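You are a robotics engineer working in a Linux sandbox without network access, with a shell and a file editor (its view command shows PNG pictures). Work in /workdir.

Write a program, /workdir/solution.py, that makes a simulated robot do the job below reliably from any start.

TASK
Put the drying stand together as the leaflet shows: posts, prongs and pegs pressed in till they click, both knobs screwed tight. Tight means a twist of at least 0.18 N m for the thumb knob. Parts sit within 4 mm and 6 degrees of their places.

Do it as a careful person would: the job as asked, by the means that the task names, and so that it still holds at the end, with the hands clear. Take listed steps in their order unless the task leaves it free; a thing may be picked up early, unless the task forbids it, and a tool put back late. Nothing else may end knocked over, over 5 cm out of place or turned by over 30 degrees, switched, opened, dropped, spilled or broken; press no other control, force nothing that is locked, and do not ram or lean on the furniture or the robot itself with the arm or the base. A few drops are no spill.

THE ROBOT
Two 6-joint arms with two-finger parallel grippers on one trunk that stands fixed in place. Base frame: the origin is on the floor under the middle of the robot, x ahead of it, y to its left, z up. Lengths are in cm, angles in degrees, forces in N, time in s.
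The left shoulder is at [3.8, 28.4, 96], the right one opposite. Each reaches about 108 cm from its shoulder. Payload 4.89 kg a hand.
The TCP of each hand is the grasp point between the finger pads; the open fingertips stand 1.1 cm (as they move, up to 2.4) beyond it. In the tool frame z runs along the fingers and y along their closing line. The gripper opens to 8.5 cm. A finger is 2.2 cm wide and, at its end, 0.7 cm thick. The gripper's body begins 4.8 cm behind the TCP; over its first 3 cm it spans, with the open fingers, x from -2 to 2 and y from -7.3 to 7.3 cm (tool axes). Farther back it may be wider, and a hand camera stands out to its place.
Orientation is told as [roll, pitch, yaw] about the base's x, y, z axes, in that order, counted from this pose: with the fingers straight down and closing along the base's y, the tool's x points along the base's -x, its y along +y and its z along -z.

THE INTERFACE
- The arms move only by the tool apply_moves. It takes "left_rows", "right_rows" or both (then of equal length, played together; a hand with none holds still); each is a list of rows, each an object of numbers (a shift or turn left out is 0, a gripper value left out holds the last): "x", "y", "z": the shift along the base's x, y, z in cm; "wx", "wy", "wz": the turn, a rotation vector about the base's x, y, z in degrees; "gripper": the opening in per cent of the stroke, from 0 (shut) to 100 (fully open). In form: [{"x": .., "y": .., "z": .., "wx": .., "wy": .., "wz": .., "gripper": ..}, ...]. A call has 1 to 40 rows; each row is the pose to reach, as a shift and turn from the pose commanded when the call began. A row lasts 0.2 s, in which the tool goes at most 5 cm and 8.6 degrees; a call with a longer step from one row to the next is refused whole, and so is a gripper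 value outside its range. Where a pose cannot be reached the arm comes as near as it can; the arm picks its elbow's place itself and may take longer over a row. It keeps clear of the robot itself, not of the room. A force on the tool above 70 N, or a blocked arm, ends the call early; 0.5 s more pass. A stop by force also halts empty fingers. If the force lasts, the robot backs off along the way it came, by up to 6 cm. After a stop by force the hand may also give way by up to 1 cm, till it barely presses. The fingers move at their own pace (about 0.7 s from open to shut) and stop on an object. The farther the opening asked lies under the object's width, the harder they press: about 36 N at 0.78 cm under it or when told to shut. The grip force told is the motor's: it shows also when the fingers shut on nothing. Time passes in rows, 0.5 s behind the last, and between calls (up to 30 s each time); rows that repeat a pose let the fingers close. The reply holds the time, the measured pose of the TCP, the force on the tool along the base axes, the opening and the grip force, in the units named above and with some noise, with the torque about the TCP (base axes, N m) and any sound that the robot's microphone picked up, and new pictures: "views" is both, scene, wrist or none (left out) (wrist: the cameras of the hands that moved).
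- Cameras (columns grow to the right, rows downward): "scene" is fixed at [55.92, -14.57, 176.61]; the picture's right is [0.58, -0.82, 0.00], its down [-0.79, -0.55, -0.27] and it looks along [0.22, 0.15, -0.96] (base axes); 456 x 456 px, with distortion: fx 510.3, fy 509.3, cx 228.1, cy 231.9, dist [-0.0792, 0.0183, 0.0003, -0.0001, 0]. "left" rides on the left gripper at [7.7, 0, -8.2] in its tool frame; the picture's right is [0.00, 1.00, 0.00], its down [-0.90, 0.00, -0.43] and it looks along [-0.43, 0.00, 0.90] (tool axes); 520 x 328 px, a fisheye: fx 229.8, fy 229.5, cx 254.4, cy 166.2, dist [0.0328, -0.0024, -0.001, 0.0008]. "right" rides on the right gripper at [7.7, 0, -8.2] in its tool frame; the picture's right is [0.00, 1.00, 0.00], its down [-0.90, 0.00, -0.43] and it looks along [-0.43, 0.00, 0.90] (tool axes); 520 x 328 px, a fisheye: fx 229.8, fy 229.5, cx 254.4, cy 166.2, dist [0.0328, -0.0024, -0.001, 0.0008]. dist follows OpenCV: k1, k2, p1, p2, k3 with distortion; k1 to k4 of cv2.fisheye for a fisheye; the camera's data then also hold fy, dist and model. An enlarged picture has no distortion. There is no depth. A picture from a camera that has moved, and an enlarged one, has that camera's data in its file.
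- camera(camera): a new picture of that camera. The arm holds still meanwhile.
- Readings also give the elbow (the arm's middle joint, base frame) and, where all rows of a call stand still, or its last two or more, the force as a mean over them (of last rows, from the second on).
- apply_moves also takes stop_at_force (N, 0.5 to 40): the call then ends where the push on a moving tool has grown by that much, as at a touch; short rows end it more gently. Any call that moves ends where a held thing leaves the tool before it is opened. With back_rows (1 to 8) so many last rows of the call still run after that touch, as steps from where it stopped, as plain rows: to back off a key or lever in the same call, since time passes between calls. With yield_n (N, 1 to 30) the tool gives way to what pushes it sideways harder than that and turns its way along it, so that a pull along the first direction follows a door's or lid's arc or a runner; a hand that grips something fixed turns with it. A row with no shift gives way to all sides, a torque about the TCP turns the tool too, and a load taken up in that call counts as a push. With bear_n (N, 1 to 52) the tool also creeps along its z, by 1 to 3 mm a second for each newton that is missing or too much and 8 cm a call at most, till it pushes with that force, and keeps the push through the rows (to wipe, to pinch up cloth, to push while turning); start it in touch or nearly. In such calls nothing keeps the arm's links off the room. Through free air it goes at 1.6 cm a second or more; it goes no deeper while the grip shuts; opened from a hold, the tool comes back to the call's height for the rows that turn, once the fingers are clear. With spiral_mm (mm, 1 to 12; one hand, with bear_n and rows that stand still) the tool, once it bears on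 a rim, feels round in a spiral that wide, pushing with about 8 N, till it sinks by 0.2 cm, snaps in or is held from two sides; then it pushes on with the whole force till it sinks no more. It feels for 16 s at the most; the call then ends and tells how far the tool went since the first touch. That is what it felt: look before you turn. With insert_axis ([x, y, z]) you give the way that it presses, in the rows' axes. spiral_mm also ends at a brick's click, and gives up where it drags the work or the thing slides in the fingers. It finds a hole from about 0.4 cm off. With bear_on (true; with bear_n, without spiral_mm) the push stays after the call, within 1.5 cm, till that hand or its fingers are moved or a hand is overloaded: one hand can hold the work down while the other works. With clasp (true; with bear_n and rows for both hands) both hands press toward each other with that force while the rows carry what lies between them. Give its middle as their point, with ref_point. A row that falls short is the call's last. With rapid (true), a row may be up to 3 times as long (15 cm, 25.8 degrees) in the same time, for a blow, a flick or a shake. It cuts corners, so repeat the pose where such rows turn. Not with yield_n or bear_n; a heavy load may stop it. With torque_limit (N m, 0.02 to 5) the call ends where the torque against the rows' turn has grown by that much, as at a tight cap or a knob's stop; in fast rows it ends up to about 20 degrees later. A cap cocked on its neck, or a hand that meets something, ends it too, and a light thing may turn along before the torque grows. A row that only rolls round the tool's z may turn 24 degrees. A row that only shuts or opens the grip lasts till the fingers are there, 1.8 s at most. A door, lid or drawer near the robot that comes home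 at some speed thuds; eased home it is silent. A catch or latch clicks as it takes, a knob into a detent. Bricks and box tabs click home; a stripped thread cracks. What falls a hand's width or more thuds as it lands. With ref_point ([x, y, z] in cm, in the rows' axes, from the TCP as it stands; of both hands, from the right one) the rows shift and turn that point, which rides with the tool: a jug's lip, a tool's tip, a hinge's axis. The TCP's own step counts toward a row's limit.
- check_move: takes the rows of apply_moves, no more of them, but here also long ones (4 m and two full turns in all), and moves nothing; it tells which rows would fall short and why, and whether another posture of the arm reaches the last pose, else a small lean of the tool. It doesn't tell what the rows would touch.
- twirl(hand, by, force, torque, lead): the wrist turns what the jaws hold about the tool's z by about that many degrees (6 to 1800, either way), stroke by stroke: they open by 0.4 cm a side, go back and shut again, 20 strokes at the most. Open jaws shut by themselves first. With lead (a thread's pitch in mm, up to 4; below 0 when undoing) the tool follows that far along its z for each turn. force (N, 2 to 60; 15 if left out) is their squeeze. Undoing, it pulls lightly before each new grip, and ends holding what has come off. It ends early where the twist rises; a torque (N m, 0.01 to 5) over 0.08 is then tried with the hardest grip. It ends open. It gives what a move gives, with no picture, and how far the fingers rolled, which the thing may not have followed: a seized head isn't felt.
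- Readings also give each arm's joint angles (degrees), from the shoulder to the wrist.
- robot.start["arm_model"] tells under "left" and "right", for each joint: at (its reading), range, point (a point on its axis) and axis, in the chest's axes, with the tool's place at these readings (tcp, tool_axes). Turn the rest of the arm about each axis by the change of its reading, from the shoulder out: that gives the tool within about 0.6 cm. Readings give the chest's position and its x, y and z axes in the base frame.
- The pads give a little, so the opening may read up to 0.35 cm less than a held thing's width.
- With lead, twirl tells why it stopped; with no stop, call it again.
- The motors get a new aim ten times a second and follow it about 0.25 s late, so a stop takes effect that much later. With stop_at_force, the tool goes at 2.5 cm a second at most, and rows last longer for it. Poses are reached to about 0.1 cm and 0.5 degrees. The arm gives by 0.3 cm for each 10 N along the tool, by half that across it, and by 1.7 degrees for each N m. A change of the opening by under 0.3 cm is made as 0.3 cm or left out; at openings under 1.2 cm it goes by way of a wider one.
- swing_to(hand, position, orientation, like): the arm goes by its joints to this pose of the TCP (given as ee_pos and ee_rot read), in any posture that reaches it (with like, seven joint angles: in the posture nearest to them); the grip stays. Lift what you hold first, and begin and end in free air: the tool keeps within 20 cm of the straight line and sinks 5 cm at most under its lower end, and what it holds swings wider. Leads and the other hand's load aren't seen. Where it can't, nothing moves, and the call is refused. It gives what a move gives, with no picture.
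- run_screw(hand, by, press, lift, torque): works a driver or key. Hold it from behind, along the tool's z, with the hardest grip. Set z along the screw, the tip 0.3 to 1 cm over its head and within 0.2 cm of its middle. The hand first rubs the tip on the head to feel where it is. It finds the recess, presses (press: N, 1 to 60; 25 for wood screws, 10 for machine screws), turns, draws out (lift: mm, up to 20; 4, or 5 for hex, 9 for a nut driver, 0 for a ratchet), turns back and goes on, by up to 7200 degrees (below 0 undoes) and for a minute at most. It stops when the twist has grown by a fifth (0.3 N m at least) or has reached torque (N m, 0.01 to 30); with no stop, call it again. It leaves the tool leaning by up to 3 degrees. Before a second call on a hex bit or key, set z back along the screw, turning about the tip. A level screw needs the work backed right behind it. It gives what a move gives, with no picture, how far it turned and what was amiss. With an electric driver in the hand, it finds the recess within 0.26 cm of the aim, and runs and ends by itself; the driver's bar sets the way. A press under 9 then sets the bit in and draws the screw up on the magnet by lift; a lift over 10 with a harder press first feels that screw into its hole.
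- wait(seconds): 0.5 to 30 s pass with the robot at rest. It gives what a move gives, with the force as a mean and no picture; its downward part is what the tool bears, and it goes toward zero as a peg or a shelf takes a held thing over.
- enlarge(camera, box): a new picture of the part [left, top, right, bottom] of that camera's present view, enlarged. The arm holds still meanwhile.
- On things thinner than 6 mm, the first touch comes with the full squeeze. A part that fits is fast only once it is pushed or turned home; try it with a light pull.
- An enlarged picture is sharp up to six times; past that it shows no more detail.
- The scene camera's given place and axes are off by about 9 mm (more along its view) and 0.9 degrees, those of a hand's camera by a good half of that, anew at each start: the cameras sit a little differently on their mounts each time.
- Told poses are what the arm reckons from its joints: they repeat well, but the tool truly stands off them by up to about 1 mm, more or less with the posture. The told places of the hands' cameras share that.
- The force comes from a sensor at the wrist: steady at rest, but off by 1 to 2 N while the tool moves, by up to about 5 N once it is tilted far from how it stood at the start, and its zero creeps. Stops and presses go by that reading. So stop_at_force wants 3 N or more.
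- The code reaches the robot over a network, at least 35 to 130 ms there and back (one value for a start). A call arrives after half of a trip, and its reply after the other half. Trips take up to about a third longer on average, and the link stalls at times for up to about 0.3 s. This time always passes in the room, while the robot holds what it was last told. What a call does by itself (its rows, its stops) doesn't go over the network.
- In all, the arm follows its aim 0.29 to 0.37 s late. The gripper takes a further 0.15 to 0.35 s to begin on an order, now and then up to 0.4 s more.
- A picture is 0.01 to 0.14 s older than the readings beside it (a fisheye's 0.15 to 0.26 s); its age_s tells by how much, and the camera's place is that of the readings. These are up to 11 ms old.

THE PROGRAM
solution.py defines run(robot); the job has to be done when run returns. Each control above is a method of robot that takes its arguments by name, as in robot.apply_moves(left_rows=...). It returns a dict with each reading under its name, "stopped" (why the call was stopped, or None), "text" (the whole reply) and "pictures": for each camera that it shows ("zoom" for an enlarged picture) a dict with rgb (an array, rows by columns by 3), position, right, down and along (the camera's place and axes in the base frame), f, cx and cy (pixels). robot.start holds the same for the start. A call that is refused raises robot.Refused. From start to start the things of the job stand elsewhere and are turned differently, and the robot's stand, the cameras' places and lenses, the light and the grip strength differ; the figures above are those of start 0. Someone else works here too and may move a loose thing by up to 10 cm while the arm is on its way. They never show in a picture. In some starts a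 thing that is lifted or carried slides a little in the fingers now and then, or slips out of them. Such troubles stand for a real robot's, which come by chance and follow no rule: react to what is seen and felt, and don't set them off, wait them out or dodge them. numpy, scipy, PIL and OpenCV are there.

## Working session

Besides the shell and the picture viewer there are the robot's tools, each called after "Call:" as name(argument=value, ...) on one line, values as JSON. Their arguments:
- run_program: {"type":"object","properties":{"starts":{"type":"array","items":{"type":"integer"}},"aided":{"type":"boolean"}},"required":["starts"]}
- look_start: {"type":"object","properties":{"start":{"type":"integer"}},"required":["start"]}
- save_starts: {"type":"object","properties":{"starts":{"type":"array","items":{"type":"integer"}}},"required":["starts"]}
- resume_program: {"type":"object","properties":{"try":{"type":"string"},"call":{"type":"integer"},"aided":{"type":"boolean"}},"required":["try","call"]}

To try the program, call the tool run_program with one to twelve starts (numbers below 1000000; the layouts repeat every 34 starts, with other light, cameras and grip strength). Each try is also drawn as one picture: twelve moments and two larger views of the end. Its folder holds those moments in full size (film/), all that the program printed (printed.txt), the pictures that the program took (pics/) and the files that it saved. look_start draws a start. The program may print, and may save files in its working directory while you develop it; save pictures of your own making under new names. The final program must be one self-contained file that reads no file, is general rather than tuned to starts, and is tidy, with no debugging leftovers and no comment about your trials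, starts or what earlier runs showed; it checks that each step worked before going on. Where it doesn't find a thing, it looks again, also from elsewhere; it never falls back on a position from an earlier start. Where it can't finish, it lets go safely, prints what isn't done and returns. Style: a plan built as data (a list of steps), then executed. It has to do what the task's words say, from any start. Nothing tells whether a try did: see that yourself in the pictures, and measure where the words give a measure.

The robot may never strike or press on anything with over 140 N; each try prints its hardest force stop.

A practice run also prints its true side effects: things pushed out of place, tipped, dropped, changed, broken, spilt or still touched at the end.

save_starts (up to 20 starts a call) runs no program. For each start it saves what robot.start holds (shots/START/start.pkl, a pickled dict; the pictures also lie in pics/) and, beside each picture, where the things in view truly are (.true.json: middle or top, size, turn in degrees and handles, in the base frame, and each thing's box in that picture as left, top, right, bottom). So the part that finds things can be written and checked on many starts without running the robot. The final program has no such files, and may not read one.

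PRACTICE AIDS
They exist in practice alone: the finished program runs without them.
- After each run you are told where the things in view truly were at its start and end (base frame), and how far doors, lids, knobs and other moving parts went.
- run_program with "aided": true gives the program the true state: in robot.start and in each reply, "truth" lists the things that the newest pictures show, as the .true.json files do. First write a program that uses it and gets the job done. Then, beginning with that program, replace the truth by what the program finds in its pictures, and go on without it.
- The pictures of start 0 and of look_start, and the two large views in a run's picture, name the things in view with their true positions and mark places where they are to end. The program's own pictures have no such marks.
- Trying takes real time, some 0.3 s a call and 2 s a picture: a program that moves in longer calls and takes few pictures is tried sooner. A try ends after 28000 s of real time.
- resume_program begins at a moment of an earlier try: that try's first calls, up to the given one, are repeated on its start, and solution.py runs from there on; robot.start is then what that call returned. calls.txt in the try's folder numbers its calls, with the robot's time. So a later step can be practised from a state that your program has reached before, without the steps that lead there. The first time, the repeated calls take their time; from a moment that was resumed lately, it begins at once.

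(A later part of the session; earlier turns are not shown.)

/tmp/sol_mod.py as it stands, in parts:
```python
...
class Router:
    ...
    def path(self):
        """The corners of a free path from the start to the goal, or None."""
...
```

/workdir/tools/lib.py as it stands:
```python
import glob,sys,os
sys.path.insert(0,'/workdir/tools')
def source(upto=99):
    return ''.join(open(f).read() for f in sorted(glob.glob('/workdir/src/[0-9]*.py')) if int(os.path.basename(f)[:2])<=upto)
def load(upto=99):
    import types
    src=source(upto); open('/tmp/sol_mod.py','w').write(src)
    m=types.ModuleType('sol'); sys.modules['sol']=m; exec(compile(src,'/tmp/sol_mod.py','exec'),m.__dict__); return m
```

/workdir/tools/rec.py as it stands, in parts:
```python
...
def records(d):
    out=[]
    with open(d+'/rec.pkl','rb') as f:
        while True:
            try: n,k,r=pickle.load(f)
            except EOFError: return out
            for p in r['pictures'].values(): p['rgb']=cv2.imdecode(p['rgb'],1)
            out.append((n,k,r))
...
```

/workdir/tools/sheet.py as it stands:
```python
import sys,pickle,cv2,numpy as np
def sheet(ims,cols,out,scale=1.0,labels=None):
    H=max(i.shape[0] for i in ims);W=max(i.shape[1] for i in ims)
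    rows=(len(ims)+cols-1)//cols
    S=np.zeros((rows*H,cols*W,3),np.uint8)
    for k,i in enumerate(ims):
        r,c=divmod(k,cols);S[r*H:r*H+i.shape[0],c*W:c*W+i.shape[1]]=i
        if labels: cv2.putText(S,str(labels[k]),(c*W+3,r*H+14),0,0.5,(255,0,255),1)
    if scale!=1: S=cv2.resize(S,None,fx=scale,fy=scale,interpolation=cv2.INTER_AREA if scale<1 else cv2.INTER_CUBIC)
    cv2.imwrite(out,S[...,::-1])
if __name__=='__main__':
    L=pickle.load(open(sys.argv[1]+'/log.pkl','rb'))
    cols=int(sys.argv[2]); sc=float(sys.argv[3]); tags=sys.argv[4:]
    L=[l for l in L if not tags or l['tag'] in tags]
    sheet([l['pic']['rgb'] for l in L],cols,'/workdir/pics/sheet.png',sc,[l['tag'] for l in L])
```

View /workdir/pics/sheet.png

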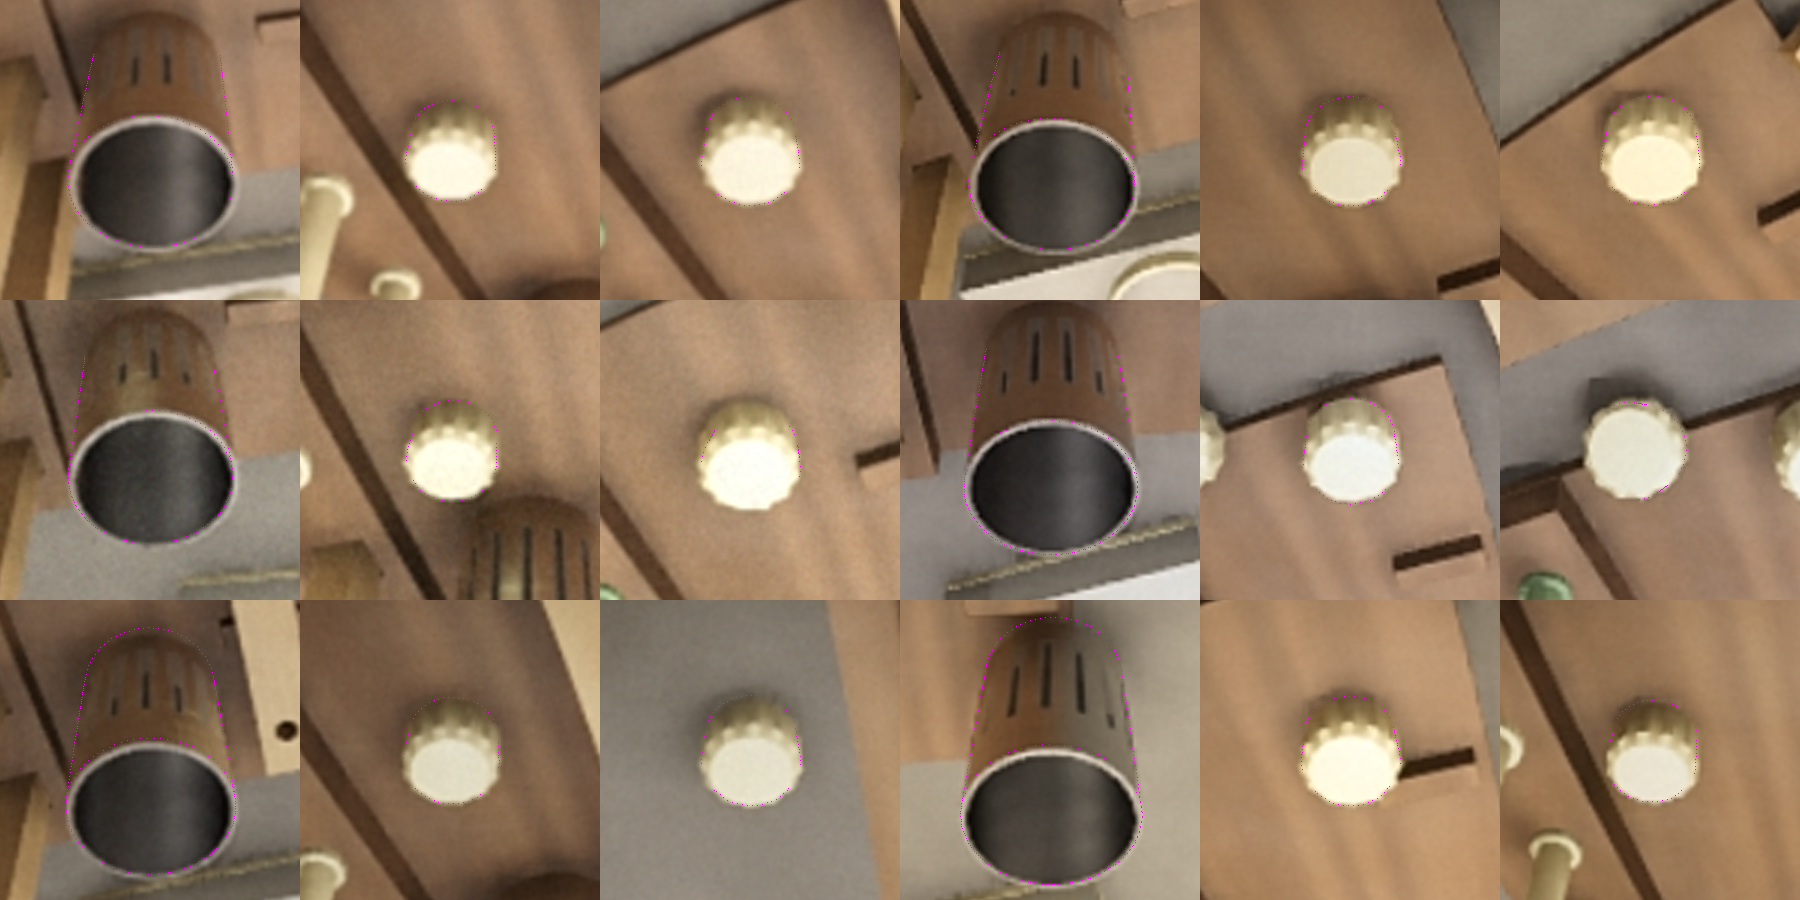

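```bash
cd /workdir; python - <<'E'
import pickle,numpy as np
A=pickle.load(open('runs/008_start0/log.pkl','rb'))
for l in A:
    if l['tag'] in('railabove2','railabove2z','knobgrip'): print(l['tag'],l['box'],{k:(np.round(v,3).tolist() if not isinstance(v,str) else v) for k,v in l['pic'].items() if k!='rgb'})
E
cat tools/reach.py | head -60; grep -h "heard\|mean" runs/013_start0/printed.txt | tail -4 | cut -c1-420
python - <<'E'
import sys; sys.path.insert(0,'/workdir/tools')
from rec import *
R=records('/workdir/runs/016_start42'); print(R[2][2]['text']); print(R[2][2].keys()); print([ (n,list(r.keys())) for n,k,r in R if n=='camera'][0])
E
```

```text
railabove2 None {'position': [86.31, 33.92, 104.53], 'right': [1.0, -0.015, 0.001], 'down': [-0.014, -0.9, 0.436], 'along': [-0.005, -0.436, -0.9], 'f': 229.8, 'cx': 254.4, 'cy': 166.2, 'fy': 229.5, 'dist': [0.033, -0.002, -0.001, 0.001], 'model': 'fisheye', 'age_s': 0.22}
railabove2z [194, 0, 314, 120] {'position': [86.31, 33.92, 104.53], 'right': [1.0, -0.015, 0.001], 'down': [-0.014, -0.9, 0.436], 'along': [-0.005, -0.436, -0.9], 'f': 760.4, 'cx': 261.5, 'cy': 675.0, 'age_s': 0.223}
knobgrip [174, 120, 334, 280] {'position': [62.97, -14.7, 84.8], 'right': [-0.002, 1.0, -0.005], 'down': [0.901, 0.004, 0.433], 'along': [0.433, -0.004, -0.901], 'f': 662.9, 'cx': 261.3, 'cy': 144.7, 'age_s': 0.219}
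from lib import *; from layouts import truth,start
import time
S=load(40); globals().update({k:v for k,v in S.__dict__.items() if k[:2]!="__"})
def world(s):
    W=[]
    sh={'base':BASE,'rail':RAIL,'holder':HOLDER,'post':POST,'knob':KNOB,'prong':PRONG,'peg':PEG}
    for t in truth(s):
        for k,v in sh.items():
            if t['name'].endswith(k):
                c=t['centre']; z=t['foot_top_z'][0]
                if t['tilt']: z=max(z,74.6)
                W.append(Thing(v,pose((c[0],c[1],z),(0,0,t['yaw']))))
    p=max((t for t in W if t.shape is POST),key=lambda t:t.pose[1,3])
    by=p.pose[1,3]-12.5
    W.append(Thing(BOARD,pose((p.pose[0,3]-5.2,by,74),(0,0,-90))))
    W.append(Thing(LEAFLET,pose((111,by+20,74),(0,0,-80))))
    return W
def steps(B):
    z=BASE_TOP
    return ([(POST,pose((*a,z-SOCKET_DEPTH)),3.0,4.2) for a in SOCKETS]+[(RAIL,pose((0,4.6,17.8)),3,3.5)]+[(KNOB,pose((*a,19)),2.5,2.5) for a in SOCKETS]
      +[(PRONG,pose((*a,2)),2.7,3) for a in PRONG_HOLES]+[(PEG,pose((*a,2)),2.7,3) for a in PEG_HOLES]+[(HOLDER,pose((*RING,z)),2.5,2.5)])
if __name__=='__main__':
  s0=start(0)
  for h in HANDS:
    q=np.array(s0[h+'_joint angles'])[[0,1,3,4,5,6]]; T=forward(h,q)[0][0]; print(T[:3,3],s0[h+'_ee_pos'],solve(h,T)-q)
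  for s in map(int,sys.argv[1:]):
    W=world(s); B=[t for t in W if t.shape is BASE][0]; out=[]; t0=time.time()
    for shape,loc,r1,r2 in steps(B):
        goal=B.pose@loc; best=None; pk=set(); pl=set()
        for part in [t for t in W if t.shape is shape and not t.fitted]:
            solids=ROOM+[x for t in W if t is not part for x in t.solids]
            for h in HANDS:
                for g,c in sorted(grips(shape),key=lambda x:x[1]):
                    if best and c>best[0]: break
                    a=best_visit(h,shape,g,equivalents(shape,part.pose),r1,solids)
                    if a: pk.add(h[0])
                    b=best_visit(h,shape,g,equivalents(shape,goal),r2,solids)
                    if b: pl.add(h[0])
                    if a and b and (best is None or c+a.cost+b.cost<best[0]): best=(c+a.cost+b.cost,part,h,g,a,b)
        if best:
            c,part,h,g,a,b=best; out.append('%s:%s%+d(%.1f)'%(shape.name[:3],h[0],round(np.degrees(np.arctan2(g[0,2],-g[2,2]))),c))
        else: out.append('%s:**NONE pk%s pl%s**'%(shape.name[:3],''.join(pk),''.join(pl)))
        part.pose=goal; part.fitted=True
    print(s,' '.join(out),'%.0fs'%(time.time()-t0),flush=True)
time: 223.5 | ee_pos: [78.16, 14.65, 84.27] | ee_rot: [0.4, -33.4, 34.9] | contact_force: [1.8, -3.8, 7.9] | mean force: [1.86, -3.83, 6.44] | ft_torque: [0.3, 0.34, 0.28] | finger_gap: 1.27
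time: 225.3 | ee_pos: [78.15, 14.65, 84.26] | ee_rot: [0.4, -33.5, 34.9] | contact_force: [1.0, -4.4, 10.7] | mean force: [1.26, -4.25, 10.34] | ft_torque: [0.36, 0.33, 0.3] | finger_gap: 1.27
time: 227.0 | ee_pos: [78.14, 14.64, 84.2] | ee_rot: [0.4, -33.6, 34.9] | contact_force: [0.8, -4.7, 13.6] | mean force: [0.93, -4.44, 12.75] | ft_torque: [0.34, 0.38, 0.31] | finger_gap: 1.27
time: 228.7 | ee_pos: [78.18, 14.68, 83.84] | ee_rot: [0.3, -33.6, 34.9] | contact_force: [1.1, -4.6, 15.6] | mean force: [1.21, -4.13, 13.79] | ft_torque: [0.23, 0.43, 0.3] | finger_gap: 1.27 | heard: snap
time: 5.9
left_ee_pos: [42.04, 47.02, 107.99]
left_ee_rot: [0.0, 0.0, 0.0]
left_contact_force: [0.1, -0.5, 0.2]
left_ft_torque: [0.09, 0.01, -0.01]
left_finger_gap: 8.51
left_grasp_force: 0.0
left_joint angles: [-29.5, -21.0, 0.0, 116.1, 95.1, 90.0, -29.6]
left_elbow: [-6.91, 33.9, 135.68]
right_ee_pos: [42.0, -46.98, 108.03]
right_ee_rot: [0.0, -0.1, 0.0]
right_contact_force: [-0.1, -0.3, 0.1]
right_ft_torque: [0.05, 0.0, 0.0]
right_finger_gap: 8.51
right_grasp_force: 0.0
right_joint angles: [-29.5, -21.1, 0.0, 116.1, 95.1, 90.0, -29.5]
right_elbow: [-7.0, -33.92, 135.71]
right joints allow a turn about the tool's z of: [200.0, -140.0]
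chest position: [-0.02, 0.03, 96.03]
chest axes: [[1.0, -0.0001, 0.0], [0.0001, 1.0, 0.0], [0.0, 0.0, 1.0]]
dict_keys(['stopped', 'text', 'time', 'left_ee_pos', 'left_ee_rot', 'left_contact_force', 'left_ft_torque', 'left_finger_gap', 'left_grasp_force', 'left_joint angles', 'left_elbow', 'right_ee_pos', 'right_ee_rot', 'right_contact_force', 'right_ft_torque', 'right_finger_gap', 'right_grasp_force', 'right_joint angles', 'right_elbow', "right joints allow a turn about the tool's z of", 'chest position', 'chest axes', 'truth', 'pictures'])
('camera', ['stopped', 'text', 'taken', 'truth', 'pictures'])
```

```bash
cd /workdir; grep -h -o "the commanded pose now lies[^|]*" runs/0*/printed.txt | sort | uniq -c | sort -rn | head -5; grep -h -o "stopped[^|]*" runs/0*/printed.txt | sed 's/[0-9.]\+/N/g' | sort | uniq -c | sort -rn | head; grep -h -B6 -A3 "heard: snap" runs/00[56]_start0/printed.txt | cut -c1-330 | head -24; python - <<'E'
import pickle
B=pickle.load(open('/workdir/runs/013_start0/log.pkl','rb')); print([k for k in B[-1]['last'] if 'mean' in k or 'heard' in k or 'comm' in k], B[-1]['last'].get('heard'))
E
```

```text
     19 the commanded pose now lies on the row's line, as far along as the tool got
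     13 stopped in row N (left hand): the force on the tool changed by as much as was asked; the commanded pose now lies on the row's line, as far along as the tool got
      6 stopped in row N (right hand): the force on the tool changed by as much as was asked; the commanded pose now lies on the row's line, as far along as the tool got
      3 stopped in row N (right hand): it sank and bears again, or is held from two sides; the commanded pose is now the measured one
      2 stopped: it has come off its thread and is still held
      1 stopped', 'text', 'time', 'left_ee_pos', 'left_ee_rot', 'left_contact_force', 'left_ft_torque', 'left_finger_gap', 'left_grasp_force', 'left_joint angles', 'left_elbow', 'right_ee_pos', 'right_ee_rot', 'right_contact_force', 'right_ft_torque', 'right_finger_gap', 'right_grasp_force', 'right_joint angles', 'right_elbow', "right joints allow a turn about the tool's z of", 'chest position', 'chest axes', 'truth', 'pictures'])
time: 40.6 | ee_pos: [87.72, -3.97, 91.73] | ee_rot: [0.2, -20.1, -0.3] | contact_force: [0.7, -0.1, -0.5] | mean force: [0.9, -0.11, -0.81] | ft_torque: [0.01, 0.09, -0.01] | finger_gap: 3.08
time: 41.9 | ee_pos: [87.73, -3.96, 91.71] | ee_rot: [-0.1, -19.7, 0.3] | contact_force: [0.3, -0.6, -0.6] | mean force: [0.54, -0.4, -0.75] | ft_torque: [0.07, 0.05, 0.02] | finger_gap: 1.81
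time: 47.0 | ee_pos: [85.98, 9.26, 94.96] | ee_rot: [-0.2, -19.8, -0.8] | contact_force: [0.4, -0.1, -0.4] | mean force: [0.65, -0.05, -0.83] | ft_torque: [0.02, 0.07, 0.0] | finger_gap: 1.81
time: 49.4 | ee_pos: [85.96, 9.32, 91.84] | ee_rot: [-0.2, -19.9, -0.8] | contact_force: [0.6, 0.1, 0.3] | ft_torque: [0.03, 0.02, -0.01] | finger_gap: 1.81 | stopped in row 9 (left hand): the force on the tool changed by as much as was asked; the commanded pose now lies on the row's line, as far along as the tool got
time: 51.3 | ee_pos: [85.94, 9.31, 91.82] | ee_rot: [-0.1, -20.0, -0.8] | contact_force: [-0.2, 0.6, 9.6] | mean force: [-0.31, 0.44, 8.35] | ft_torque: [0.06, 0.13, -0.01] | finger_gap: 1.81
time: 53.2 | ee_pos: [85.94, 9.3, 91.81] | ee_rot: [-0.1, -20.0, -0.8] | contact_force: [-0.6, 0.7, 14.1] | mean force: [-0.7, 0.63, 13.36] | ft_torque: [0.1, 0.19, 0.0] | finger_gap: 1.81
time: 55.1 | ee_pos: [85.87, 9.33, 91.73] | ee_rot: [-0.1, -20.2, -0.8] | contact_force: [-5.9, 3.1, 18.7] | mean force: [-5.36, 2.86, 17.83] | ft_torque: [0.02, 0.28, -0.03] | finger_gap: 1.81 | heard: snap
time: 57.0 | ee_pos: [85.87, 9.33, 91.72] | ee_rot: [0.0, -20.6, -0.8] | contact_force: [-6.4, 4.9, 24.9] | mean force: [-6.29, 4.51, 23.62] | ft_torque: [0.08, 0.19, -0.03] | finger_gap: 1.81
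time: 59.0 | ee_pos: [85.86, 9.31, 91.65] | ee_rot: [0.0, -21.0, -0.8] | contact_force: [-6.2, 5.6, 29.0] | mean force: [-6.3, 5.27, 28.09] | ft_torque: [0.06, 0.07, -0.04] | finger_gap: 1.81
time: 60.9 | ee_pos: [85.98, 9.32, 90.65] | ee_rot: [0.0, -21.1, -0.9] | contact_force: [-3.8, 2.9, 29.8] | mean force: [-3.91, 3.17, 27.61] | ft_torque: [0.17, 0.03, -0.04] | finger_gap: 1.81
['left_mean force', 'right_mean force', 'heard'] snap
```

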